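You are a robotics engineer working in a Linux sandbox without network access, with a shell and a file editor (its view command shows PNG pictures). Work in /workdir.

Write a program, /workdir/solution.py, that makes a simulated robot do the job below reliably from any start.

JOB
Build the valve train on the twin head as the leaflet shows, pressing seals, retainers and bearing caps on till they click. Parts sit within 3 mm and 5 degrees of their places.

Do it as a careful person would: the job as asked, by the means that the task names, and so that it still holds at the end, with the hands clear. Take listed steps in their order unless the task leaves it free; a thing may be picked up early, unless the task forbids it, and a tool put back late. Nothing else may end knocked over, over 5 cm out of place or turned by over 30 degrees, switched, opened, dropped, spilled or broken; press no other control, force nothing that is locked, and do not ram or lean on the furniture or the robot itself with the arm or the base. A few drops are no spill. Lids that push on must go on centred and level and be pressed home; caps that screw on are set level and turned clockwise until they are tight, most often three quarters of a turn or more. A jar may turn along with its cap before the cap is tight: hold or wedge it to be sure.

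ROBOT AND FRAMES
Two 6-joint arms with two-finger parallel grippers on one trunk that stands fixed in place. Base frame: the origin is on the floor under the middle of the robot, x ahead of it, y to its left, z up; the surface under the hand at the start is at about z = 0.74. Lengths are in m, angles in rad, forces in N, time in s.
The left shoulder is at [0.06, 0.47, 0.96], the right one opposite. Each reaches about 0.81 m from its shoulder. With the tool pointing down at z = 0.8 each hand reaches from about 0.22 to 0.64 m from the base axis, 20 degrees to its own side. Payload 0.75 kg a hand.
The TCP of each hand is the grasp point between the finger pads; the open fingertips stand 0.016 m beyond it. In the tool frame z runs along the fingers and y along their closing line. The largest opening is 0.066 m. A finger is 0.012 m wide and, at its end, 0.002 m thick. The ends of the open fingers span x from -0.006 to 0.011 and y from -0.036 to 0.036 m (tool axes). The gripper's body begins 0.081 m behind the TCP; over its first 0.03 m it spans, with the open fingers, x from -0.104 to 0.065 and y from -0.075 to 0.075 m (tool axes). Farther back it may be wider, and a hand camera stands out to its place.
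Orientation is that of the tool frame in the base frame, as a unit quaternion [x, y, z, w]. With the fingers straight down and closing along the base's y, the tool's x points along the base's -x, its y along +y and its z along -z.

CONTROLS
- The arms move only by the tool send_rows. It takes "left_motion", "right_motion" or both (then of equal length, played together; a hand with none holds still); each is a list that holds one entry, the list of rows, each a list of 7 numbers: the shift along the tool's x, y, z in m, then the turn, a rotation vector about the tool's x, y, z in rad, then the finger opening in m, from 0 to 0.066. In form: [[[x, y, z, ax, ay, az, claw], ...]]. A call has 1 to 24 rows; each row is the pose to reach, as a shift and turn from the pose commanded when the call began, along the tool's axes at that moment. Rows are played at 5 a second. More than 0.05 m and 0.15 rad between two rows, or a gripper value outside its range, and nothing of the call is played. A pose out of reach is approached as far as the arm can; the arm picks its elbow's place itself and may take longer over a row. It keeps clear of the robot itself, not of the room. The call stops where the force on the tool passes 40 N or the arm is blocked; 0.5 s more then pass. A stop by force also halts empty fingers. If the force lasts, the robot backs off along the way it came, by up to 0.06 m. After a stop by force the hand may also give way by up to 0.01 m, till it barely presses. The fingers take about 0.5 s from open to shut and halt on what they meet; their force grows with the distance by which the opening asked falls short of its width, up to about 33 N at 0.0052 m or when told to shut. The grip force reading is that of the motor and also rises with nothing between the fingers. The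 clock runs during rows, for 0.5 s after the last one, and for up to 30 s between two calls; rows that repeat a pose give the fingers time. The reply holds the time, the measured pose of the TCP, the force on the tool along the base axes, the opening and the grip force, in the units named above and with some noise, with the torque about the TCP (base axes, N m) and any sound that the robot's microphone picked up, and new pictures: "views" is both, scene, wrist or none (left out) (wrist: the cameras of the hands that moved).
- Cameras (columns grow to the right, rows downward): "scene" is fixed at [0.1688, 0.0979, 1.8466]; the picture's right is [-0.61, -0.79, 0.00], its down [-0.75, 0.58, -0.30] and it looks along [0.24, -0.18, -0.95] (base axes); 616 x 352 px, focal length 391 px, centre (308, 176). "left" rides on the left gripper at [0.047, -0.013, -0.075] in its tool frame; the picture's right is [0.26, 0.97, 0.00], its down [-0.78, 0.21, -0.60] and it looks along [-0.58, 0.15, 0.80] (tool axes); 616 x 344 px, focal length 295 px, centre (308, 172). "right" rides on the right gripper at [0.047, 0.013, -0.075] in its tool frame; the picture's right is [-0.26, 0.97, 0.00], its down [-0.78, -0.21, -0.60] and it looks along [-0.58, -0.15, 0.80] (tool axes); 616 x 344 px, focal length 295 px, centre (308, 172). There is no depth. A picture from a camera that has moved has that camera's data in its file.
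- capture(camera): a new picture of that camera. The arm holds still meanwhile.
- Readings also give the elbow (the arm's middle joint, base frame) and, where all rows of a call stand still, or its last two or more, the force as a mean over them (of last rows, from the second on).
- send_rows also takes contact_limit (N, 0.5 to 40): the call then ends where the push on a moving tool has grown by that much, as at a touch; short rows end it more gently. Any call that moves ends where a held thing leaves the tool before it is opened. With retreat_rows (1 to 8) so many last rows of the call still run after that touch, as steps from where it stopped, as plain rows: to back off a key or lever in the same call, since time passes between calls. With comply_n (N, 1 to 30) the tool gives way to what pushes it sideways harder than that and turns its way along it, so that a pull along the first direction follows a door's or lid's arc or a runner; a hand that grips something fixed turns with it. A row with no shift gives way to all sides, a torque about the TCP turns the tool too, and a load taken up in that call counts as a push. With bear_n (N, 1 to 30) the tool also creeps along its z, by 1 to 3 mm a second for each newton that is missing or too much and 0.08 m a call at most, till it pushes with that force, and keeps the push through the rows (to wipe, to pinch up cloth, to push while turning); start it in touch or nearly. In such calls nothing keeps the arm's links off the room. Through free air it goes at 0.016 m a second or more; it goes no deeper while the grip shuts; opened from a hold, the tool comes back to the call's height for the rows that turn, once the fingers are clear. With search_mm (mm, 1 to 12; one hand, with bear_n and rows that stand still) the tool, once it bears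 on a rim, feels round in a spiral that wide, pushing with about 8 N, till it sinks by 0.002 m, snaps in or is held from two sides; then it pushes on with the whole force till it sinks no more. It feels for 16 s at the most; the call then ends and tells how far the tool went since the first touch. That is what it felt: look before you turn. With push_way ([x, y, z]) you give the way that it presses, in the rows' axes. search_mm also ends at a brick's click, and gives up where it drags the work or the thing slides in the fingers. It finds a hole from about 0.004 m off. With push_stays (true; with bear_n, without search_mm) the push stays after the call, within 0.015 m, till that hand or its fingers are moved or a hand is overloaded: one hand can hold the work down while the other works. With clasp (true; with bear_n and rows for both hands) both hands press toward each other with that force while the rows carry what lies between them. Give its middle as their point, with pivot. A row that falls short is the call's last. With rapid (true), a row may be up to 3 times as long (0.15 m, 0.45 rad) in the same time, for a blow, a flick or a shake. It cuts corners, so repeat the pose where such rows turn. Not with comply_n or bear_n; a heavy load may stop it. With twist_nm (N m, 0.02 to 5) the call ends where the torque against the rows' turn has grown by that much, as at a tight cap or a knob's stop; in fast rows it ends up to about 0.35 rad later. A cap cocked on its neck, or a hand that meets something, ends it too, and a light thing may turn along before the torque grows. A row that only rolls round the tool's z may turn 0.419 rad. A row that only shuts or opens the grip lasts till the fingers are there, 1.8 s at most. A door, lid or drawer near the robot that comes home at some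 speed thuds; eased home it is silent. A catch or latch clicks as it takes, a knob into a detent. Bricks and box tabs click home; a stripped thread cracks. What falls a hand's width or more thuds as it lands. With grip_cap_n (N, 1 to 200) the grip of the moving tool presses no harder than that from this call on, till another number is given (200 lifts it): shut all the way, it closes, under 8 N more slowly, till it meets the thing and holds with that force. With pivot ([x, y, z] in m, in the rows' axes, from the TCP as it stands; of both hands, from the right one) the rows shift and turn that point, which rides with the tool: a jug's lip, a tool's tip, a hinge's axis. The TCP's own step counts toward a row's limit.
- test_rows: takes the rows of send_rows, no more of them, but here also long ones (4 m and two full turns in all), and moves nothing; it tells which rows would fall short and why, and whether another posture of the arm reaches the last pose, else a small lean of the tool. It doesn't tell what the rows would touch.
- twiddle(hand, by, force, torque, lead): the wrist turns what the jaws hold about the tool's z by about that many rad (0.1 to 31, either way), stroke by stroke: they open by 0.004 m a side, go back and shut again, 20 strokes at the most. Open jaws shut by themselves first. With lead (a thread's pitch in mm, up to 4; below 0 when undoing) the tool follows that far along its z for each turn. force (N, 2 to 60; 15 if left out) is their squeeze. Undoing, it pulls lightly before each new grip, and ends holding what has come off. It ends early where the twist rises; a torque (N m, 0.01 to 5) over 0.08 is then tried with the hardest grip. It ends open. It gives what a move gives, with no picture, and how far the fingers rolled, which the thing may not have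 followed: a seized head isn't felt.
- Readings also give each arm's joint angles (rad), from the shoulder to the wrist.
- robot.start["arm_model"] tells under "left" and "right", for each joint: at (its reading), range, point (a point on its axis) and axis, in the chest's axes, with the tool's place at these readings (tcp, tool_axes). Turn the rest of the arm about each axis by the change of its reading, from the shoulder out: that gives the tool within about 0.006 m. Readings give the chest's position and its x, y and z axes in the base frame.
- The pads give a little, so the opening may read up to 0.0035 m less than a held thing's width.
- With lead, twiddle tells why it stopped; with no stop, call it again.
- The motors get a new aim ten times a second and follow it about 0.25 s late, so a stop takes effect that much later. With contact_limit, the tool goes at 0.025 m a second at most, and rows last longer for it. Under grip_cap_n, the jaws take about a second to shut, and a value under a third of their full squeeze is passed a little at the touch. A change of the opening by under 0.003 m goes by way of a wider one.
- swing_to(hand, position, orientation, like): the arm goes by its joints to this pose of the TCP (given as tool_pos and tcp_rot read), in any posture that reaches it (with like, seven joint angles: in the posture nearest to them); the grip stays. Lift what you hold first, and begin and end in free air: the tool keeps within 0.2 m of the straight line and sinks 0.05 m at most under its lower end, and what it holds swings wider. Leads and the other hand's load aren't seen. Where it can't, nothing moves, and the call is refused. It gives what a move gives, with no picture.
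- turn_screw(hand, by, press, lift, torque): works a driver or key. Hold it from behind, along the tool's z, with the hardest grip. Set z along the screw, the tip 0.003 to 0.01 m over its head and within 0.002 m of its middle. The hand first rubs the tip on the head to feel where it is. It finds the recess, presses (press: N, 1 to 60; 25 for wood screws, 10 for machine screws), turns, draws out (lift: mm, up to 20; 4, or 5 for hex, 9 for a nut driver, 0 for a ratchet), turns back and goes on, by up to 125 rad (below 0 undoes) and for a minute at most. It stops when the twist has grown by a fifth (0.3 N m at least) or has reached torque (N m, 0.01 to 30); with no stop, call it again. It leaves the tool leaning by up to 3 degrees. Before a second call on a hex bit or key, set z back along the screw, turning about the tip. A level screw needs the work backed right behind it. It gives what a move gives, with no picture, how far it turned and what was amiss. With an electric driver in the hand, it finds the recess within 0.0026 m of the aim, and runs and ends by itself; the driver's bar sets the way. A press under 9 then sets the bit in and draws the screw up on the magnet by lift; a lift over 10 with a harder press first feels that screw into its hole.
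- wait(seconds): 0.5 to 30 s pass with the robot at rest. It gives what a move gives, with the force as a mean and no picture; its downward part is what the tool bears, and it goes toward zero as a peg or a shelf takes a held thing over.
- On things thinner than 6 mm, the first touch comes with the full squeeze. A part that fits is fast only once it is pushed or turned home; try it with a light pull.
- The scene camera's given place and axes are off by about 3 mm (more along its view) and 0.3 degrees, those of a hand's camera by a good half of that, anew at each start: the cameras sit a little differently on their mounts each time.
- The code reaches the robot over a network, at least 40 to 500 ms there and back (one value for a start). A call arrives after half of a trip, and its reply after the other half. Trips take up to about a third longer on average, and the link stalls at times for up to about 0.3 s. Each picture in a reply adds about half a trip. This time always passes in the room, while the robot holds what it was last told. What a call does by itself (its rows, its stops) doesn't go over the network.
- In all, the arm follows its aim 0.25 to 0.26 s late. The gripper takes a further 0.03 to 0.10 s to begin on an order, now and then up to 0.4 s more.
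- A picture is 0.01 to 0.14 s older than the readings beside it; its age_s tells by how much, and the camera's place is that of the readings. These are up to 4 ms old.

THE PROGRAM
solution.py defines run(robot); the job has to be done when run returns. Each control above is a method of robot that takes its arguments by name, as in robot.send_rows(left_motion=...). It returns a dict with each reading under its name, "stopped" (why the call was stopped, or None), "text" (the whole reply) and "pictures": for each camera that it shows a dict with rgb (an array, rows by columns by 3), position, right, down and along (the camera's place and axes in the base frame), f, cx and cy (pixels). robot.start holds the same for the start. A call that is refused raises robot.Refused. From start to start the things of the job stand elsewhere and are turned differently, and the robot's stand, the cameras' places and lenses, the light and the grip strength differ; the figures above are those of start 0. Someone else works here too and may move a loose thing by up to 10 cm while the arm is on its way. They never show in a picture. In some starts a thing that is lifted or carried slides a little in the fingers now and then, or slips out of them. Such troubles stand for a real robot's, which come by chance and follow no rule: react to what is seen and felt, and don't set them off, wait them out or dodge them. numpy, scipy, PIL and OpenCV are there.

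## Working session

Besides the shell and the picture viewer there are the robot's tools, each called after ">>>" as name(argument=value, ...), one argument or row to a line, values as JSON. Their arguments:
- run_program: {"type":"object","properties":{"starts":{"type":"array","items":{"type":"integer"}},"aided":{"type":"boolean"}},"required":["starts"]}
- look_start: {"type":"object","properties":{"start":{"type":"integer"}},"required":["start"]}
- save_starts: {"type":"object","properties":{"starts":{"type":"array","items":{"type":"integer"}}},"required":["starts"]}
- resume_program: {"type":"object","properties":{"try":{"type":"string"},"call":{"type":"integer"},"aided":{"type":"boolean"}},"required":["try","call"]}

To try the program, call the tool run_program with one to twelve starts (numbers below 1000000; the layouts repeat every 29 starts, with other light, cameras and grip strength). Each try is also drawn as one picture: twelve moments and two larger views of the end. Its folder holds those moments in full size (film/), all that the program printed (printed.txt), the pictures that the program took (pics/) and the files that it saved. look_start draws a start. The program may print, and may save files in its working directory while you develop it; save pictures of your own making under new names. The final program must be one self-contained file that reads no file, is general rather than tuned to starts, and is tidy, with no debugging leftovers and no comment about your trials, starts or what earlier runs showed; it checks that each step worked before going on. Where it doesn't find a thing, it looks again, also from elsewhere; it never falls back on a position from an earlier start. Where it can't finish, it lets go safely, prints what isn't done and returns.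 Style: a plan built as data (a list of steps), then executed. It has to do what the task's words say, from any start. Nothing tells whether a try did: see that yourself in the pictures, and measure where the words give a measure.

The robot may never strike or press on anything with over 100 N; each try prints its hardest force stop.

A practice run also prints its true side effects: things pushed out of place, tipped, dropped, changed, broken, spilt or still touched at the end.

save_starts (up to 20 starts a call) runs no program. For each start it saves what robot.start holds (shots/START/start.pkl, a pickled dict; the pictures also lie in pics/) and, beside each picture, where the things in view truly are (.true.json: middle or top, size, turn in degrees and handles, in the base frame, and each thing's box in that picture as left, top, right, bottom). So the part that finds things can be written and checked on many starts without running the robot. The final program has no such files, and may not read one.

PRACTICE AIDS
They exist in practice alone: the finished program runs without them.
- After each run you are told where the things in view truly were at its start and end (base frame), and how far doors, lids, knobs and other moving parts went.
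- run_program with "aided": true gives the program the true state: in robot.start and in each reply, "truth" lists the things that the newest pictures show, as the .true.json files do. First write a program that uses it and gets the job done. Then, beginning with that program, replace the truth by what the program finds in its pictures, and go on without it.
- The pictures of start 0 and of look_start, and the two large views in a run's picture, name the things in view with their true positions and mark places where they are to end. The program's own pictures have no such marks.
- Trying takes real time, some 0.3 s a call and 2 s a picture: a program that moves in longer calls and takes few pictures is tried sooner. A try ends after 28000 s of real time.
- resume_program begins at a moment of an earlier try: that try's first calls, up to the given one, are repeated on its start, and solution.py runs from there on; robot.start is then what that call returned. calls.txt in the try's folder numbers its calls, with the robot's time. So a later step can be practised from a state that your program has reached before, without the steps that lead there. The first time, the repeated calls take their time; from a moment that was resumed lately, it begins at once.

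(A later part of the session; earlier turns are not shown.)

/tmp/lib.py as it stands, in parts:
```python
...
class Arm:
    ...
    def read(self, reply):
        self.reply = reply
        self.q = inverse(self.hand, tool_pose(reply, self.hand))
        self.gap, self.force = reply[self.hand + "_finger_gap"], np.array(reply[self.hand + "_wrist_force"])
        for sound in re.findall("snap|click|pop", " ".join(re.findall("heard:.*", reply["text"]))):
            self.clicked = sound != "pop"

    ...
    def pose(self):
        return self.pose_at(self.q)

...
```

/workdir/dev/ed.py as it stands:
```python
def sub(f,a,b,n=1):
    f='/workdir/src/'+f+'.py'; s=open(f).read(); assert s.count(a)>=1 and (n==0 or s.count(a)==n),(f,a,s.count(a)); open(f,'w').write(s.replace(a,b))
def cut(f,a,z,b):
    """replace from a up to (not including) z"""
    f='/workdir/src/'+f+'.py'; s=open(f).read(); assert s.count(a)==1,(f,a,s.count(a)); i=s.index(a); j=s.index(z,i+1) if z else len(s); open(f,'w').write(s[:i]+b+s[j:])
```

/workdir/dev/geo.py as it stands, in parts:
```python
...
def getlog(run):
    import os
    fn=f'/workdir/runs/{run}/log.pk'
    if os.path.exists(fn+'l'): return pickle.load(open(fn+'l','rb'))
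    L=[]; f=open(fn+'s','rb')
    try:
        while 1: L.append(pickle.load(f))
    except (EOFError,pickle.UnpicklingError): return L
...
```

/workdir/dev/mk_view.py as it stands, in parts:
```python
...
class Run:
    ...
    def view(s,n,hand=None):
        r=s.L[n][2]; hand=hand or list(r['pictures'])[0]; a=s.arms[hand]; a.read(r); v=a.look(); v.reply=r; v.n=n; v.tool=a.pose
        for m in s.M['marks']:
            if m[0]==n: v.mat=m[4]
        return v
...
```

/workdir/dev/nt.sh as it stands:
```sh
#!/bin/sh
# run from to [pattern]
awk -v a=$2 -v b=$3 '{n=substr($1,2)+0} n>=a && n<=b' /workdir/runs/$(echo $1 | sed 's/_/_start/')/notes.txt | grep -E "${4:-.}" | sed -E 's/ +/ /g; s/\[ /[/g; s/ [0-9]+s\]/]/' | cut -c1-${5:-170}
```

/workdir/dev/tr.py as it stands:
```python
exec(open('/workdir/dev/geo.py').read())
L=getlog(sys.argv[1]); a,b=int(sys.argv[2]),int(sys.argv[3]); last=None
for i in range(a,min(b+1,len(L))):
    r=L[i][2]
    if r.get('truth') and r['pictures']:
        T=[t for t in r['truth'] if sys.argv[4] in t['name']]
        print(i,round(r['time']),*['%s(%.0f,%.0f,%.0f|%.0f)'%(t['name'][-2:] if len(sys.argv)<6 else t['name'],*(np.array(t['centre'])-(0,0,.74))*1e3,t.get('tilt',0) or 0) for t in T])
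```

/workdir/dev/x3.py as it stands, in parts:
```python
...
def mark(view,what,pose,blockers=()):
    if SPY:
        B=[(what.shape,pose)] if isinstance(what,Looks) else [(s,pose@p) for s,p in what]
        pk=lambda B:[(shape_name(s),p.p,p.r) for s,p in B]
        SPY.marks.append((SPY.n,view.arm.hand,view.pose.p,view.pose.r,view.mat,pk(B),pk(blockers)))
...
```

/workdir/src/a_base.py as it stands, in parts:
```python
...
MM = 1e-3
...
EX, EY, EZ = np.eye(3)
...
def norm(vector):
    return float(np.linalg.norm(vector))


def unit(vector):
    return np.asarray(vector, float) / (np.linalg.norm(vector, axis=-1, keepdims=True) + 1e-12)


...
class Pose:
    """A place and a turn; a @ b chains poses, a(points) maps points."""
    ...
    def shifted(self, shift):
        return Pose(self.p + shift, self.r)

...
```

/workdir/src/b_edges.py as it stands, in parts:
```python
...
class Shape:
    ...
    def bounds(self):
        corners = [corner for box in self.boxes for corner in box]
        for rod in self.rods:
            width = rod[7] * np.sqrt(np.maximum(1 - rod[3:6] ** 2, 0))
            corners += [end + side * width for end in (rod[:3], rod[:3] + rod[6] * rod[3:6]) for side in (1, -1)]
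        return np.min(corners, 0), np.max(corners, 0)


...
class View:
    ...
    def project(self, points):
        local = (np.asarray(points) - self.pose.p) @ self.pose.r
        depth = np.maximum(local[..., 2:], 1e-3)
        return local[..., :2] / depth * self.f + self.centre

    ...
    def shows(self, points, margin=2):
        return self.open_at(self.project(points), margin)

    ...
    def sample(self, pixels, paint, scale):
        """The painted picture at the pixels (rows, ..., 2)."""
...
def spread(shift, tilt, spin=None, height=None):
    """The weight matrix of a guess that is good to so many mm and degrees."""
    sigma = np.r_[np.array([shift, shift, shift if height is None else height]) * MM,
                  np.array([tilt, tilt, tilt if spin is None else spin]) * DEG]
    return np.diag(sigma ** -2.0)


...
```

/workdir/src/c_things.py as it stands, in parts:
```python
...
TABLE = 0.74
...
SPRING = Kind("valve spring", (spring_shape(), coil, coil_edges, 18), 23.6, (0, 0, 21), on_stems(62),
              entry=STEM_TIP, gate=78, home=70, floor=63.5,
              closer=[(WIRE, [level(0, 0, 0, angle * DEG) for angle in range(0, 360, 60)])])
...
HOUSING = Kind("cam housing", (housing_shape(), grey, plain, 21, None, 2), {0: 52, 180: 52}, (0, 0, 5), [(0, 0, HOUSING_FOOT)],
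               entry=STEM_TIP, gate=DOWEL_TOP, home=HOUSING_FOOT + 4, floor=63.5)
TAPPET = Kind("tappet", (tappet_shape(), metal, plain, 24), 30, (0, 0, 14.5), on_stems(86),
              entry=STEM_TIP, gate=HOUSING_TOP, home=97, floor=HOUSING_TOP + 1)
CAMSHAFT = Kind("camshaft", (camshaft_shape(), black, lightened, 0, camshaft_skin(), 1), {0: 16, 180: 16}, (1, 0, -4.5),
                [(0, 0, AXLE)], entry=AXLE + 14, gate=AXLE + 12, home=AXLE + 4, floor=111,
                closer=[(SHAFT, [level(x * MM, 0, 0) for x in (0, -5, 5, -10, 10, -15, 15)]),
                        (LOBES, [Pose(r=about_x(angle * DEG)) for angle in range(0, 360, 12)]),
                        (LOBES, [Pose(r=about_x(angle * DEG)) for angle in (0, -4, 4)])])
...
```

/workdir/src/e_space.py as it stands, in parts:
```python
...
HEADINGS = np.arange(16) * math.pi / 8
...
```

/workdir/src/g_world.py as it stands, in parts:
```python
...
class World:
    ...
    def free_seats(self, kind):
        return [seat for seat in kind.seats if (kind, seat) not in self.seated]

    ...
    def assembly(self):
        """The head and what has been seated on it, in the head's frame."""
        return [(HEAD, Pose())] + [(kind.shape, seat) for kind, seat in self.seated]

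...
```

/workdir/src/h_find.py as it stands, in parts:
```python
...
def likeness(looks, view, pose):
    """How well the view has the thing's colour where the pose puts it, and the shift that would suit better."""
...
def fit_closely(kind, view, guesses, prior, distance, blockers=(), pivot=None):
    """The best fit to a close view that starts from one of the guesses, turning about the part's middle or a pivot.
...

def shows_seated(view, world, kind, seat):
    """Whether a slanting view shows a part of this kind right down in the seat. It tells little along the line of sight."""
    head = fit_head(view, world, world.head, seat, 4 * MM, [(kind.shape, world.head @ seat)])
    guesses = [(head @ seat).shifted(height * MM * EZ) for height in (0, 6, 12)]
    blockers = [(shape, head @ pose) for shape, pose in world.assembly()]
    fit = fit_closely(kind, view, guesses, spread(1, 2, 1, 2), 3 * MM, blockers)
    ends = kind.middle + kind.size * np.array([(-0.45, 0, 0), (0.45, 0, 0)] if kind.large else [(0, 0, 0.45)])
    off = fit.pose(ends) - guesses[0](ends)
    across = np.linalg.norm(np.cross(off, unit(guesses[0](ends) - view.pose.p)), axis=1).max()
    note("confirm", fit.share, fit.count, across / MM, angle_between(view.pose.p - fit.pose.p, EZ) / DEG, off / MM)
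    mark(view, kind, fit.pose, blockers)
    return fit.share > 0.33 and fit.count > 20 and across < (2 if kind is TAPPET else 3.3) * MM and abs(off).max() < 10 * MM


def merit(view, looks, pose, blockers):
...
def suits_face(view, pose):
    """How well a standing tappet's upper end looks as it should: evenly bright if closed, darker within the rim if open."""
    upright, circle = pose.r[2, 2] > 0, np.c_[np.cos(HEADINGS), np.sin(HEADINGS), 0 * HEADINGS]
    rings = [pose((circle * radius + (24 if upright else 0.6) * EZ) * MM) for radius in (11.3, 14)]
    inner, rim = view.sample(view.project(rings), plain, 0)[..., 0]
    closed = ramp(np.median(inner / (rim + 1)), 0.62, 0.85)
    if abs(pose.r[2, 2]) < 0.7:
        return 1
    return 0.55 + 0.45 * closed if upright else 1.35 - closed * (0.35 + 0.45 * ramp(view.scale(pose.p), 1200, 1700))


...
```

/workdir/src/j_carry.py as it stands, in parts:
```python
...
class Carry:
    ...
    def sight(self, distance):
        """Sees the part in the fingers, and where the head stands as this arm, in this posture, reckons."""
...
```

```bash
cd /workdir && export OMP_NUM_THREADS=1; for s in 19 20; do echo "--$s"; awk '/== camshaft/{f=1} /== bearing/{f=0} f' runs/022_start$s/notes.txt | grep "==\|swing\|release\|confirm\|ASTRAY\|MISHAP\|!\|hold" | cut -c1-130 | tail -32; python dev/tr.py 022_start$s 400 700 camshaft | tail -1; done; echo; grep -c swing runs/022_*/notes.txt
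```

```text
--19
[453 720s] == camshaft right cost 0.44 tilt 4.0 0.71(438,-447,35|0) to [  0.    0.  123.7]
[462 746s] hold 0.72 283.44 [ 0.2 -0.  -1.1  0.   0.   0.1]
[463 748s] hold 0.71 278.37 [ 0.1  0.  -0.1  0.   0.1  0.1]
[472 760s] swing -18.0 -95.98 [-0.9  1.2 -4.3] [-7.8 -7.6  0.2]
[478 768s] swing 18.0 -59.98 [ 0.2 -0.3 -0.8] [ 6.2  6.6 -4.7]
[479 768s] hold 0.66 251.33 [-0.1 -0.1 -1.7 -0.  -1.3 -0.1]
[489 781s] swing -18.0 -60.9 [-0.6  0.3 -4.7] [-7.7 -6.2 -0.8]
[493 786s] swing 18.0 -24.9 [ 0.2 -0.1 -2.1] [ 6.7  7.4 -4.5]
[494 786s] hold 0.64 252.22 [-0.5 -0.1 -0.7 -0.  -1.4 -0.2]
[502 796s] swing -6.51 -31.01 [-0.6  1.  -4.1] [-6.  -6.3  0.6]
[509 804s] swing 6.51 -6.51 [-0.3  0.7 -1.7] [ 8.   7.1 -2.8]
[510 805s] hold 0.68 278.71 [-1.5  0.1 -0.7 -0.  -1.   0.1]
[517 813s] swing 3.19 -0.12 [ 0.3  0.2 -4.2] [-5.4 -5.2 -0.5]
[523 819s] swing -3.19 3.19 [-0.1  1.2 -1.9] [-5.6 -6.1 -2.6]
[524 820s] hold 0.72 292.83 [-0.2  0.1  0.4 -0.  -0.8 -0.1]
[530 828s] release 1.12 -1.5 -3.19 17.61
[534 834s] confirm 0.62 393.32 1.62 42.24 [[-0.8  0.5  1.7] [-2.4  0.5  2.3]]
562 883 ft(424,-104,124|121)
--20
[504 883s] == camshaft right cost 0.65 tilt 13.0 0.40(411,-295,29|1) to [  0.    0.  123.7]
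[505 886s] == camshaft right cost 0.61 tilt 13.0 0.84(399,-270,32|1) to [  0.    0.  123.7]
[514 916s] hold 0.75 269.92 [ 0.2  0.1 -0.3  0.   0.1  0.1]
[515 919s] hold 0.66 235.77 [ 0. -0. -0. -0.  0. -0.]
[527 935s] swing 18.0 163.86 [ 4.5 -3.  -7.8] [ 6.5  8.8 -1.3]
[531 940s] swing -7.2 138.66 [0.9 1.3 0.8] [-7.7 -9.9 -6.5]
[532 941s] hold 0.71 263.29 [-2.3 -0.   0.   0.1 -1.4  0.3]
[541 953s] swing 18.0 141.41 [ 3.2 -2.5 -7.8] [ 6.1  9.2 -2.2]
[546 959s] swing -7.2 116.21 [ 1.8 -0.1 -1.1] [-6.2 -7.  -5.4]
[547 960s] hold 0.71 259.15 [-1.1 -0.  -0.3 -0.  -2.4 -0.2]
[557 973s] swing 18.0 122.65 [ 2.8 -3.3 -7.5] [ 6.  10.2 -0.9]
[561 978s] swing -0.0 97.45 [1.2 0.6 0.9] [-7.7 -9.7 -4.7]
[562 979s] hold 0.67 244.45 [-1.8  0.  -1.5  0.  -0.8  0.3]
[568 987s] release 0.02 -1.5 -0.0 116.95
[572 993s] confirm 0.58 340.05 0.76 42.29 [[-0.8 -1.   0.8] [-2.6 -1.   3.9]]
615 1075 ft(425,-5,123|22)

runs/022_start19/notes.txt:8
runs/022_start20/notes.txt:6
runs/022_start44/notes.txt:0
runs/022_start58/notes.txt:2
runs/022_start60/notes.txt:0
runs/022_start63/notes.txt:0
runs/022_start65/notes.txt:0
runs/022_start66/notes.txt:0
runs/022_start68/notes.txt:0
runs/022_start69/notes.txt:0
runs/022_start70/notes.txt:0
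runs/022_start72/notes.txt:0
```

```bash
cd /workdir && export OMP_NUM_THREADS=1; cat dev/mk_view.py | head -40; cat dev/t_conf.py; grep -n "^def dark" -A3 src/b_edges.py;  grep -n "^def black" -A3 src/b_edges.py; dev/nt.sh 022_58 0 700 'swing|release.* -1.5 ' 150; python dev/tr.py 022_start58 400 700 camshaft | tail -1
```

```text
exec(open('/workdir/dev/geo.py').read())
def shape_of(n): v=globals()[n]; return getattr(v,'shape',v)
class Run:
    def __init__(s,run):
        s.name=run; s.L=replay(run); s.M=pickle.load(open(f'/workdir/runs/{run}/marks.pkl','rb')); s.head=Pose(*s.M['head'])
        R=type('R',(),dict(start=s.L[0][2])); s.arms={h:Arm(R,h) for h in HANDS}
        for a,e in zip(s.arms.values(),s.M['errors']): a.errors=e
    def view(s,n,hand=None):
        r=s.L[n][2]; hand=hand or list(r['pictures'])[0]; a=s.arms[hand]; a.read(r); v=a.look(); v.reply=r; v.n=n; v.tool=a.pose
        for m in s.M['marks']:
            if m[0]==n: v.mat=m[4]
        return v
    def marks(s,n): return [([(shape_of(a),Pose(p,r)) for a,p,r in m[5]],[(shape_of(a),Pose(p,r)) for a,p,r in m[6]]) for m in s.M['marks'] if m[0]==n]
    def picture(s,n,sc=1,crop=None):
        v=s.view(n); im=cv2.resize((255*(v.rgb[...,::-1]/255)**.8).astype(np.uint8),None,fx=sc,fy=sc,interpolation=cv2.INTER_CUBIC); c=None
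        for B,K in s.marks(n):
            im=draw(v,B,K,sc,None,(0,0,255) if len(B)==1 and B[0][0] is not HEAD else (0,255,0),im)
            if len(B)==1 and B[0][0] is not HEAD: c=v.project(B[0][1](np.mean(B[0][0].bounds,0)))
        if crop:
            c=np.clip(c if c is not None else (308,172),(crop[0]/2,crop[1]/2),(616-crop[0]/2,344-crop[1]/2)); x,y=((c-np.array(crop)/2)*sc).astype(int); im=im[y:y+int(crop[1]*sc),x:x+int(crop[0]*sc)]
        im=np.ascontiguousarray(im[::-1,::-1]); cv2.putText(im,f'{s.name[9:]}:{n}',(3,13),0,.45,(0,255,255),1); return im
if __name__=='__main__' and 'mk_view' in sys.argv[0]:
    # out cols scale crop run:call,call ...
    cols,sc=int(sys.argv[1]),float(sys.argv[2]); crop=tuple(map(int,sys.argv[3].split('x'))) if 'x' in sys.argv[3] else None; ims=[]
    for a in sys.argv[4:]:
        run,calls=a.split(':'); R=Run(run.replace('_','_start')); ims+=[R.picture(int(n),sc,crop) for n in calls.split(',')]
    tile(ims,cols,'/workdir/v/a.png',rot=False)
exec(open('/workdir/dev/t_ph.py').read().split("if __name__")[0])
KINDS={'SPRING':'valve spring','TAPPET':'tappet','CAMSHAFT':'camshaft','HOUSING':'cam housing'}
def one(run):
    R=Run(run); out=[]; lines=open(f'/workdir/runs/{run}/notes.txt').read(); M=R.M['marks']
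    for i,m in enumerate(M):
        n=m[0]; name=m[5][0][0]
        if name not in KINDS or not re.search(r'\[%d \d+s\] confirm'%n,lines) or M[i-1][5][0][0]!='HEAD' or M[i-1][0]!=n: continue
        kind=globals()[name]; v=R.view(n,m[1]); h=Pose(*M[i-1][5][0][1:]); p=Pose(*m[5][0][1:])
        seat=min(kind.seats,key=lambda s:norm((h@s).p-p.p)); bl=[(shape_of(a),Pose(q,r)) for a,q,r in m[6]]
        guesses=[(h@seat).shifted(z*MM*EZ) for z in (0,6,12)]
        fit=fit_closely(kind,v,guesses,spread(1,2,1,2),3*MM,bl)
        ends=np.outer((-.45,.45),kind.size*(EX if kind.large else EZ))+kind.middle
        if kind is TAPPET: ends=ends[1:]
        off=fit.pose(ends)-guesses[0](ends); rays=unit(guesses[0](ends)-v.pose.p); perp=off-rays*(off*rays).sum(1,keepdims=True)
        T=[t for t in v.reply.get('truth',[]) if t['name'].endswith(KINDS[name])]; t=min(T,key=lambda t:norm(np.array(t['centre'])-p(kind.middle)),default=None)
        z=(t['centre'][2]-{'SPRING':.820,'TAPPET':.838,'CAMSHAFT':.863,'HOUSING':.846}[name])/MM if t else 0
        out.append((run[:3]+run[9:],n,name,z,t.get('tilt',0) if t else 0,np.degrees(np.arccos(-rays[:,2])).min(),fit.share,fit.count,np.linalg.norm(perp,axis=1).max()/MM,abs((off*rays).sum(1)).max()/MM))
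    return out
if __name__=='__main__':
    runs=[r.split('/')[-1] for r in sorted(glob.glob('/workdir/runs/020_start*')+glob.glob('/workdir/runs/018_start*'))]
    with Pool(2) as P: D=sum(P.map(one,runs),[])
    pickle.dump(D,open('/workdir/v/conf.pkl','wb'))
    for name in KINDS:
        E=[d for d in D if d[2]==name and d[3]<2.5]; a=np.array([d[5:] for d in E]); print(name,len(E)); print(np.percentile(a,(0,5,50,95,100),axis=0))
        for d in sorted(E,key=lambda d:-d[8])[:4]+[d for d in D if d[2]==name and d[3]>=2.5]: print('  ',fmt(d))
166:def dark(tone, scale):
167-    return ramp(tone[..., 2], 100, 75)
168-
169-
197:def black(tone, scale):
198-    return ramp(tone[..., 2], 140, 105) * ramp(contrast(tone, 2, 0), 0.23, 0.18) * ramp(contrast(tone, 1, 2), 0.03, 0)
199-
200-
[36] release 0.77 -1.5 -0.0 0.0
[101] release -0.65 -1.5 0.0 -0.0
[126] release 0.64 -1.5 -0.0 0.0
[155] release 1.32 -1.5 0.0 -0.0
[190] release -0.92 -1.5 0.0 -0.0
[223] release 0.65 -1.5 -0.0 0.0
[265] release -2.1 -1.5 -0.0 0.0
[305] release -1.53 -1.5 0.0 -0.0
[417] release -1.13 -1.5 -0.0 0.0
[524] swing 2.69 8.97 [-0.4 -1.4 -7.7] [10.4 10.1 -0.8]
[528] swing -2.69 2.69 [0.2 0.8 0.3] [-9.4 -8. -4.2]
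[534] release -1.71 -1.5 -2.69 3.83
[557] release -0.58 -1.5 -0.0 0.0
[591] release -2.43 -1.5 -0.0 0.0
582 1022 ft(475,-55,123|1)
```

```bash
cd /workdir && export OMP_NUM_THREADS=1; cat > dev/t_neg.py <<'E'
exec(open('/workdir/dev/t_ph.py').read().split("if __name__")[0])
# seat check on filled and on empty seats
def test(v,W,kind,seat,h):
    guesses=[(h@seat).shifted(z*MM*EZ) for z in (0,6,12)]; bl=[(s,h@p) for s,p in W.assembly()]
    if not v.shows((h@seat)(kind.shape.bounds[1]*EZ)[None],3)[0]: return None
    fit=fit_closely(kind,v,guesses,spread(1,2,1,2),3*MM,bl)
    ends=kind.middle+kind.size*np.array([(-0.45,0,0),(0.45,0,0)] if kind.large else [(0,0,0.45)])
    off=fit.pose(ends)-guesses[0](ends); across=np.linalg.norm(np.cross(off,unit(guesses[0](ends)-v.pose.p)),axis=1).max()
    circle=np.c_[np.cos(HEADINGS),np.sin(HEADINGS),0*HEADINGS]
    face=fit.pose(np.vstack([(circle*r+24*EZ)*MM for r in (6,10)]))
    return fit.share,fit.count,across/MM,v.sample(v.project(face),dark,0).mean(),likeness(kind,v,fit.pose)[0]
def one(run):
    R=Run(run); out=[]; lines=open(f'/workdir/runs/{run}/notes.txt').read(); M=R.M['marks']
    for i,m in enumerate(M):
        n=m[0]; name=m[5][0][0]
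        if name not in ('SPRING','TAPPET','HOUSING','CAMSHAFT') or not re.search(r'\[%d \d+s\] confirm'%n,lines) or M[i-1][5][0][0]!='HEAD' or M[i-1][0]!=n: continue
        kind=globals()[name]; v=R.view(n,m[1]); h=Pose(*M[i-1][5][0][1:]); p=Pose(*m[5][0][1:])
        seat=min(kind.seats,key=lambda s:norm((h@s).p-p.p)); W=World(); W.head=h
        for a,q,r in m[6][1:]:
            k=globals()[a]; W.seated.append((k,min(k.seats,key=lambda s:norm((h@s).p-q))))
        out.append((run,n,name,1,test(v,W,kind,seat,h)))
        W.seated.append((kind,seat))
        for k in [kind]+{'SPRING':[HOUSING],'TAPPET':[CAMSHAFT]}.get(name,[]):
            for s in W.free_seats(k): out.append((run,n,shape_n(k),0,test(v,W,k,s,h)))
    return [o for o in out if o[4]]
def shape_n(k): return {SPRING:'SPRING',TAPPET:'TAPPET',HOUSING:'HOUSING',CAMSHAFT:'CAMSHAFT'}[k]
if __name__=='__main__':
    runs=[r.split('/')[-1] for r in sorted(glob.glob('/workdir/runs/022_start*')+glob.glob('/workdir/runs/021_start*'))]
    with Pool(2) as P: D=sum(P.map(one,runs),[])
    pickle.dump(D,open('/workdir/v/neg.pkl','wb'))
    for name in ('SPRING','TAPPET','HOUSING','CAMSHAFT'):
        for y in (1,0):
            a=np.array([d[4] for d in D if d[2]==name and d[3]==y]); print(name,y,len(a)); print(np.percentile(a,(0,5,50,95,100),axis=0))
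            for d in sorted([d for d in D if d[2]==name and d[3]==y],key=lambda d:d[4][0]*(2*y-1))[:3]: print('   ',d[:2],np.array(d[4]))
E
time python dev/t_neg.py 2>&1 | tail -80
```

```text
SPRING 1 81
[[  0.45  59.85   0.12   0.07   0.54]
 [  0.49  71.32   0.18   0.1    0.61]
 [  0.56  90.63   0.59   0.18   0.78]
 [  0.63 106.09   1.93   0.3    0.88]
 [  0.65 110.17   3.77   0.33   0.93]]
    ('022_start63', 233) [ 0.45 71.91  0.6   0.16  0.61]
    ('022_start65', 257) [ 0.47 68.92  0.16  0.16  0.67]
    ('022_start63', 173) [ 0.47 71.32  0.49  0.14  0.69]
SPRING 0 122
[[ 0.    0.    0.    0.01  0.  ]
 [ 0.    0.    0.    0.03  0.  ]
 [ 0.    0.    0.    0.1   0.  ]
 [ 0.05  9.34  9.77  0.16  0.  ]
 [ 0.07 12.25 13.41  0.19  0.07]]
    ('021_start34', 183) [ 0.07 11.32  2.73  0.08  0.  ]
    ('022_start70', 154) [0.06 9.56 1.58 0.1  0.  ]
    ('021_start30', 201) [ 0.06 12.25 10.33  0.02  0.  ]
TAPPET 1 80
[[ 0.25 14.88  0.11  0.    0.4 ]
 [ 0.61 35.2   0.2   0.    0.82]
 [ 0.77 44.36  0.65  0.    0.85]
 [ 0.87 49.37  1.47  0.    0.89]
 [ 0.91 52.09  1.81  0.82  0.9 ]]
    ('022_start68', 533) [ 0.25 14.88  0.48  0.23  0.59]
    ('022_start68', 534) [ 0.35 21.28  0.25  0.82  0.4 ]
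    ('021_start34', 417) [ 0.55 29.92  1.81  0.    0.87]
TAPPET 0 120
[[ 0.23 10.07  0.14  0.07  0.43]
 [ 0.26 13.45  0.38  0.09  0.49]
 [ 0.36 19.53  0.99  0.29  0.59]
 [ 0.49 25.96  1.57  0.63  0.69]
 [ 0.59 30.23  2.84  0.82  0.75]]
    ('022_start66', 385) [ 0.59 10.07  1.16  0.44  0.43]
    ('022_start66', 407) [ 0.57 23.41  1.32  0.22  0.65]
    ('021_start30', 430) [ 0.53 25.53  2.02  0.29  0.59]
HOUSING 1 20
[[  0.76 482.32   0.2    0.16   0.75]
 [  0.76 487.96   0.22   0.16   0.78]
 [  0.78 495.19   0.41   0.19   0.83]
 [  0.79 507.56   0.64   0.29   0.94]
 [  0.79 512.07   0.68   0.3    0.94]]
    ('022_start63', 349) [  0.76 489.72   0.41   0.19   0.82]
    ('021_start26', 400) [  0.76 495.28   0.52   0.19   0.75]
    ('022_start60', 406) [  0.77 489.65   0.45   0.16   0.87]
HOUSING 0 79
[[  0.08  54.44   0.93   0.     0.33]
 [  0.09  61.34   1.09   0.     0.38]
 [  0.13  83.39   2.12   0.     0.49]
 [  0.17 102.99   3.41   0.06   0.61]
 [  0.26 121.38   4.23   0.12   0.92]]
    ('022_start69', 246) [  0.26 102.99   2.71   0.04   0.92]
    ('021_start30', 234) [  0.2  121.38   2.38   0.     0.44]
    ('021_start27', 243) [  0.18 107.81   2.     0.     0.47]
CAMSHAFT 1 26
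[[  0.51 311.96   0.5    0.     0.33]
 [  0.53 317.95   0.55   0.     0.34]
 [  0.6  375.15   1.37   0.     0.37]
 [  0.73 417.76   7.79   0.41   0.4 ]
 [  0.73 433.95   8.4    0.45   0.42]]
    ('022_start44', 452) [  0.51 313.35   0.5    0.01   0.35]
    ('021_start26', 505) [  0.53 342.33   1.73   0.     0.36]
    ('021_start27', 565) [  0.53 335.37   1.59   0.01   0.38]
CAMSHAFT 0 76
[[  0.09  43.41   1.8    0.     0.  ]
 [  0.1   59.89   3.46   0.     0.  ]
 [  0.13  76.33  10.99   0.     0.01]
 [  0.17 105.6   12.9    0.27   0.07]
 [  0.19 122.15  16.85   0.37   0.11]]
    ('021_start30', 484) [  0.19 122.15  11.22   0.     0.01]
    ('022_start66', 385) [  0.17 108.54   6.33   0.     0.1 ]
    ('022_start60', 492) [  0.17 104.93  11.05   0.     0.01]
real	1m24.068s
user	2m31.072s
sys	0m12.607s
```

```bash
cd /workdir && export OMP_NUM_THREADS=1; python - <<'E'
exec(open('/workdir/dev/ed.py').read())
sub('h_find','''    mark(view, kind, fit.pose, blockers)
    return fit.share > 0.33''','''    mark(view, kind, fit.pose, blockers)
    if kind is TAPPET and view.sample(view.project(on_face(fit.pose, (6, 10), 24)), dark, 0).mean() > 0.04:
        return False
    return fit.share > 0.33''')
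sub('h_find','''"""Whether a slanting view shows a part of this kind right down in the seat. It tells little along the line of sight."""''',
'''"""Whether a slanting view shows a part of this kind right down in the seat. It tells little along the line of sight.

    An empty bore has nearly a tappet's outline, but the black retainer shows in it.
    """''')
sub('h_find','''def shows_seated(view''','''def on_face(pose, radii, height):
    """Rings of points round a part's axis (mm)."""
    circle = np.c_[np.cos(HEADINGS), np.sin(HEADINGS), 0 * HEADINGS]
    return np.array([pose((circle * radius + height * EZ) * MM) for radius in radii])


def shows_seated(view''')
sub('h_find','''    upright, circle = pose.r[2, 2] > 0, np.c_[np.cos(HEADINGS), np.sin(HEADINGS), 0 * HEADINGS]
    rings = [pose((circle * radius + (24 if upright else 0.6) * EZ) * MM) for radius in (11.3, 14)]
    inner, rim = view.sample(view.project(rings), plain, 0)[..., 0]
''','''    upright = pose.r[2, 2] > 0
    inner, rim = view.sample(view.project(on_face(pose, (11.3, 14), 24 if upright else 0.6)), plain, 0)[..., 0]
''')
E
python - <<'E'
exec(open('/workdir/dev/geo.py').read())
import os
runs=[r.split('/')[-1] for r in sorted(glob.glob('/workdir/runs/01[6-9]_start*')+glob.glob('/workdir/runs/02*_start*'))]
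tot=0
for run in runs:
    if not os.path.exists(f'/workdir/runs/{run}/notes.txt'): continue
    tot+=1; N=open(f'/workdir/runs/{run}/notes.txt').read().split('\n')
    if not any('slipped out' in l for l in N): continue
    L=getlog(run)
    for i,l in enumerate(N):
        if 'slipped out' not in l: continue
        n=int(l[1:].split()[0]); mv=[x for x in N[:i] if '] ==' in x][-1]; kind=re.search(r'== (.*?) (left|right)',mv); hand=kind[2]; tilt=re.search(r'tilt (\S+)',mv)[1]
        sh=[x for x in N[:i] if '] shut' in x][-1]; ns=int(sh[1:].split()[0])
        k=next((j for j in range(ns,n+1) if L[j][2][hand+'_finger_gap']<L[ns][2][hand+'_finger_gap']-.005),n)
        p=np.array(L[k][2][hand+'_tool_pos'])
        def T(j): return [np.array(t['centre']) for t in L[j][2].get('truth',[]) if t['name'].endswith(kind[1]) and 'centre' in t]
        before=next((T(j) for j in range(ns,0,-1) if T(j)),[]); after=next((T(j) for j in range(n+1,len(L)) if T(j)),[])
        new=[a for a in after if all(norm(a-b)>.002 for b in before)]
        print(run[:3]+'_'+run[9:],kind[1][-8:],'tilt',tilt,'calls after shut',k-ns,'tool z %.0f'%((p[2]-TABLE)/MM),'went',[(int(norm((a-p)[:2])/MM),int((a[2]-TABLE)/MM)) for a in new])
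print(tot,'runs')
E
```

```text
016_9 ring cap tilt 26.0 calls after shut 2 tool z 211 went []
018_32 tappet tilt 32.0 calls after shut 1 tool z 104 went [(61, 12)]
018_32 tappet tilt 4.0 calls after shut 2 tool z 165 went []
018_36 tappet tilt 13.0 calls after shut 1 tool z 98 went [(13, 12)]
018_39 tappet tilt 4.0 calls after shut 2 tool z 157 went [(159, 12)]
018_39 tappet tilt 4.0 calls after shut 1 tool z 95 went [(12, 12)]
018_41  housing tilt 4.0 calls after shut 2 tool z 143 went [(118, 24)]
018_41  housing tilt 4.0 calls after shut 1 tool z 88 went []
018_44 retainer tilt 26.0 calls after shut 2 tool z 149 went []
020_20 tappet tilt 4.0 calls after shut 1 tool z 92 went [(102, 12)]
020_43 tappet tilt 20.0 calls after shut 1 tool z 98 went [(19, 12)]
020_43 camshaft tilt 13.0 calls after shut 4 tool z 105 went [(2, 16)]
020_44 camshaft tilt 26.0 calls after shut 1 tool z 141 went [(33, 74)]
021_20 camshaft tilt 13.0 calls after shut 88 tool z 166 went [(4, 123)]
021_34 tappet tilt 26.0 calls after shut 1 tool z 96 went [(61, 18)]
021_34 tappet tilt 32.0 calls after shut 1 tool z 160 went [(121, 18)]
021_44 retainer tilt 4.0 calls after shut 1 tool z 87 went [(39, 5)]
022_20 tappet tilt 26.0 calls after shut 1 tool z 105 went [(69, 12)]
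022_58 retainer tilt 20.0 calls after shut 1 tool z 88 went [(44, 5)]
022_65 retainer tilt 13.0 calls after shut 1 tool z 84 went [(60, 5)]
022_68 tappet tilt 26.0 calls after shut 1 tool z 97 went [(314, -728)]
022_69  housing tilt 4.0 calls after shut 1 tool z 87 went [(6, 24)]
022_69 ring cap tilt 4.0 calls after shut 2 tool z 91 went []
54 runs
```

```bash
cd /workdir && export OMP_NUM_THREADS=1; grep -n -B9 -A3 "ASTRAY\|! [^N]" runs/022_start69/notes.txt | grep -v "travel\|centre" | cut -c1-170 | head -90
```

```text
109-[107 218s]   ! None heard: pop
110-[113 225s]   ! None heard: snap
111-[113 225s] press 13.56 [-6.7 -6.6  4.5]
112-[116 228s] == stem seal left cost 25.86 tilt 140.0 0.44(574,92,6|180) to [59.5 42.7 74.7]
115-[118 238s] spot 0.44(574,92,6|180) -> 0.99(574,93,6|178)
116-[118 238s] change [-0.3  1.  -0.1 -2.  -0.8 -0. ]
117-[119 239s] mouth 0.89 98.74 0.72 [ 0.5  0.1  0.8 -5.   1.6 -0.1]
118:[127 250s] ASTRAY the fingers met something on their way down
120-[129 257s] spot 0.99(574,92,7|173) -> 0.65(574,94,8|172)
121-[129 257s] == stem seal left cost 25.07 tilt 140.0 0.65(574,94,8|172) to [59.5 42.7 74.7]
--
441-[418 752s] spot 0.61(340,-312,24|1) -> 0.89(339,-311,23|0)
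442-[418 752s] change [-1.   0.8 -0.3  0.7 -0.6  0. ]
444-[419 756s] mouth 0.78 292.68 0.84 [-0.   0.4 -0.2 -0.5 -0.6 -0.1]
445-[420 758s] mouth 0.62 253.97 0.78 [ 0.3 -0.3 -1.   1.2  0.2  0.2]
446-[422 761s] at [-0.7  0.4  0.9] [0.9 0.  2. ]
447-[423 762s] shut 51.8 [-0.6  0.5  1.1]
448:[424 765s]   ! stopped in row 5 (right hand): the held thing left the tool; the commanded pose is now the measured one stopped in row 5 (right hand): the held thing l
449:[427 769s] ASTRAY it has slipped out of the fingers
451-[429 773s] spot 0.89(338,-311,24|0) -> 0.89(345,-310,24|0)
452-[429 773s] == cam housing right cost 0.73 tilt 4.0 0.89(345,-310,24|0) to [ 0.   0.  81.5]
--
496-[465 841s] hold 0.91 110.5 [ 0.1 -0.1 -0.2 -0.   0.1  0. ]
497-[465 841s] head 0.68 350.85 [ 0.2  0.   0.6  0.1 -0.1  0.1]
502-[468 845s] lower 18.46 [ 2.3 -2.2 20.3] [-5.2  5.   1.4]
503-[469 846s] lower 15.76 [ 2.4 -2.3 20.2] [ 5.2 -5.6  6.9]
504-[470 848s] lower 15.65 [ 2.2 -2.3 19.8] [ 4.1 -4.6  9.2]
505:[471 852s]   ! stopped in row 5 (left hand): it sank and bears again, or is held from two sides; the commanded pose is now the measured one the left tool went since t
506-[471 852s] felt [-0.4  0.1  3.6] [-6.   6.6  0.6]
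507-[471 852s] release 3.58 4.54 0.0 -0.0
--
545-[504 913s] hold 0.85 109.43 [ 0.2 -0.1 -0.3  0.1  0.1 -0. ]
546-[504 913s] head 0.58 211.32 [-0.5  0.8  0.9  0.5  0.4  0.4]
551-[507 917s] lower 19.75 [ 0.1 -0.2 20.3] [-8.  10.4 -0.5]
552-[508 918s] lower 15.77 [ 1.7 -1.5 20.2] [-8.2 10.8  2.4]
553-[509 920s] lower 15.69 [ 2.4 -2.3 19.8] [ 5.1 -5.6  8.6]
554:[510 924s]   ! stopped in row 5 (left hand): it sank and bears again, or is held from two sides; the commanded pose is now the measured one the left tool went since t
555-[510 924s] felt [ 1.8 -2.2  8.3] [ 4.1 -6.1  4.4]
556-[511 926s] lower 3.89 [0.  0.1 8.3] [-4.4  5.8  4.1]
557-[512 927s] lower 3.89 [ 0.2 -0.2  8.3] [-3.4  4.5  8.6]
--
650-[599 1084s] release -1.64 -1.5 -0.0 0.0
651-[602 1088s] == bearing cap right cost 0.89 tilt 4.0 0.56(357,-151,10|0) to [34.  0. 74.]
653-[604 1100s] spot 0.56(357,-151,10|0) -> 0.75(354,-151,10|1)
654-[604 1100s] change [-2.6 -0.1  0.1 -0.4  1.  -0.1]
655-[605 1102s] mouth 0.81 194.17 0.83 [ 0.2  0.2 -0.1 -0.   0.1 -0. ]
656-[607 1104s] at [-0.5 -0.3  1.6] [-4.8 -4.3  1.8]
657-[608 1106s] shut 19.5 [-1.5 -1.4  1.5]
659:[610 1108s]   ! stopped in row 3 (right hand): the held thing left the tool; the commanded pose is now the measured one stopped in row 3 (right hand): the held thing 
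660:[613 1112s] ASTRAY it has slipped out of the fingers
662-[615 1117s] spot 0.75(356,-148,9|0) -> 0.44(296,-183,8|180)
663-[615 1117s] == bearing cap right cost 22.67 tilt 140.0 0.44(296,-183,8|180) to [ 53.5 -41.4  75.1]
--
669-[620 1129s] shut 51.5 [-0.3 -1.1  0.3]
671-[623 1137s] hold 0.61 94.21 [ 1.1 -0.3 -1.5 -0.7  1.7 -0.2]
672-[625 1140s] set [ 0.9 -0.6  0.4] [-8.6  1.1  6.4]
673-[628 1144s] == bearing cap right cost 2.38 tilt 48.0 0.64(535,-405,10|90) to [34. -9. 74.]
675-[629 1153s] spot 0.64(535,-405,10|90) -> 0.67(536,-409,7|91)
676-[629 1153s] change [ 1.9 -3.7 -2.4 -1.1 -1.8  2.9]
677-[630 1155s] mouth 0.67 101.37 0.79 [ 0.3 -0.6  1.4 -9.7 -2.2 -0.4]
678:[634 1160s]   ! stopped in row 3 (right hand): the force on the tool passed its limit at 42 N (the readings are from after the stop); the commanded pose is now the me
679:[638 1165s] ASTRAY the fingers met something on their way down
681-[640 1169s] spot 0.67(537,-409,7|101) -> 0.35(542,-408,5|94)
```

```bash
cd /workdir && export OMP_NUM_THREADS=1; dev/nt.sh 022_69 95 150 '==|ASTRAY|!|press|release|lower|felt|at |shut|spot|mouth' 150 | head -40; echo ...; dev/nt.sh 022_69 510 522 '.' 150;  echo ...; dev/nt.sh 022_69 638 680 '==|ASTRAY|!|press|release|felt|at |shut|spot|mouth' 150; python dev/tr.py 022_start69 615 650 cap x; python dev/mk_view.py 3 1 0 022_69:119,129,629,630,640,642 2>&1 | tail -3
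```

```text
[95] lower 36.36 [0.1 0.7 36.6] [1.2 0.7 3. ]
[96] lower 32.07 [0.3 0.5 32.1] [1.3 0.4 2.2]
[97] lower 27.58 [0.3 0.3 26.9] [0.9 1.7 3.4]
[98] lower 22.4 [0.5 0.5 21.7] [2.4 1.4 2.3]
[99] lower 17.2 [0.7 0.3 17.2] [0.5 1.9 3. ]
[100] lower 12.71 [0.2 0.2 12.6] [1.4 1.5 2.1]
[101] lower 8.12 [-0. 0.2 6.8] [-2.4 -3.4 1.8]
[102] lower 2.32 [0.2 0.1 2.1] [-0.9 -1. 2.7]
[103] lower -1.15 [0.8 0.8 -0.1] [2.2 2.3 5.4]
[104] lower -1.15 [1. 0.3 -0.5] [-0.4 -2. 5.2]
[105] ! None heard: snap
[105] press -0.56 [0.4 0.9 8.6]
[105] release -0.56 -1.15 0.0 -0.0
[107] ! None heard: pop
[113] ! None heard: snap
[113] press 13.56 [-6.7 -6.6 4.5]
[116] == stem seal left cost 25.86 tilt 140.0 0.44(574,92,6|180) to [59.5 42.7 74.7]
[118] spot 0.44(574,92,6|180) -> 0.99(574,93,6|178)
[119] mouth 0.89 98.74 0.72 [0.5 0.1 0.8 -5. 1.6 -0.1]
[127] ASTRAY the fingers met something on their way down
[129] spot 0.99(574,92,7|173) -> 0.65(574,94,8|172)
[129] == stem seal left cost 25.07 tilt 140.0 0.65(574,94,8|172) to [59.5 42.7 74.7]
[131] spot 0.65(574,94,8|172) -> 0.96(574,94,7|180)
[132] mouth 0.88 99.09 0.77 [0.4 -0.5 0.5 0.3 -1.9 -0. ]
[134] at [-0.2 0.6 -0.8] [-1.8 2.8 4.4]
[135] shut 13.4 [1. 1.5 0.2]
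[143] == stem seal left cost 5.09 tilt -43.0 0.96(595,420,7|90) to [37. 9. 74.]
[145] spot 0.96(595,420,7|90) -> 0.81(598,422,9|88)
[146] mouth 0.69 100.14 0.79 [0.5 -1.1 0.7 0.8 0. -0. ]
...
[510] ! stopped in row 5 (left hand): it sank and bears again, or is held from two sides; the commanded pose is now the measured one the left tool wen
[510] felt [1.8 -2.2 8.3] [4.1 -6.1 4.4]
[511] lower 3.89 [0. 0.1 8.3] [-4.4 5.8 4.1]
[512] lower 3.89 [0.2 -0.2 8.3] [-3.4 4.5 8.6]
[512] release 8.27 3.89 -0.0 0.0
[521] press 25.65 [1.7 -1.1 3.9]
[522] press 25.02 [4.4 -5.7 9.9]
...
[638] ASTRAY the fingers met something on their way down
[640] spot 0.67(537,-409,7|101) -> 0.35(542,-408,5|94)
[641] spot 0.67(537,-409,7|101) -> 0.36(538,-408,7|95)
[641] == bearing cap right cost 4.13 tilt -48.03 0.36(538,-408,7|95) to [34. -8.9 74.1]
[642] spot 0.36(538,-408,7|95) -> 0.54(540,-409,10|90)
[643] mouth 0.76 178.64 0.33 [0.1 1.8 0. 0.7 0.1 -0.4]
[647] at [-0.7 -0.2 1.2] [0.5 1.8 -0.2]
[648] shut 51.2 [-0.7 -0.1 1.1]
[656] == bearing cap left cost 0.44 tilt 13.0 0.54(340,-90,9|0) to [-98.2 0. 123.7]
[658] spot 0.54(340,-90,9|0) -> 0.78(339,-88,9|1)
[659] mouth 0.86 195.9 0.61 [0.3 -0.4 -0.3 -0.4 -0.6 0.2]
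[662] at [1. -0. 1.8] [-3.7 8.1 2.4]
[663] shut 51.4 [0.9 -0.1 2. ]
[671] press -0.97 [3.6 -3.3 5.5]
[672] press -1.26 [-3.6 4. 5.6]
[673] ! None heard: snap
[673] press -2.16 [3.7 -3.4 9.6]
[673] release -2.16 -1.5 -0.0 0.0
615 1117
616 1122
617 1124
623 1137
629 1153
630 1155
640 1169
641 1175
642 1181
643 1182
```

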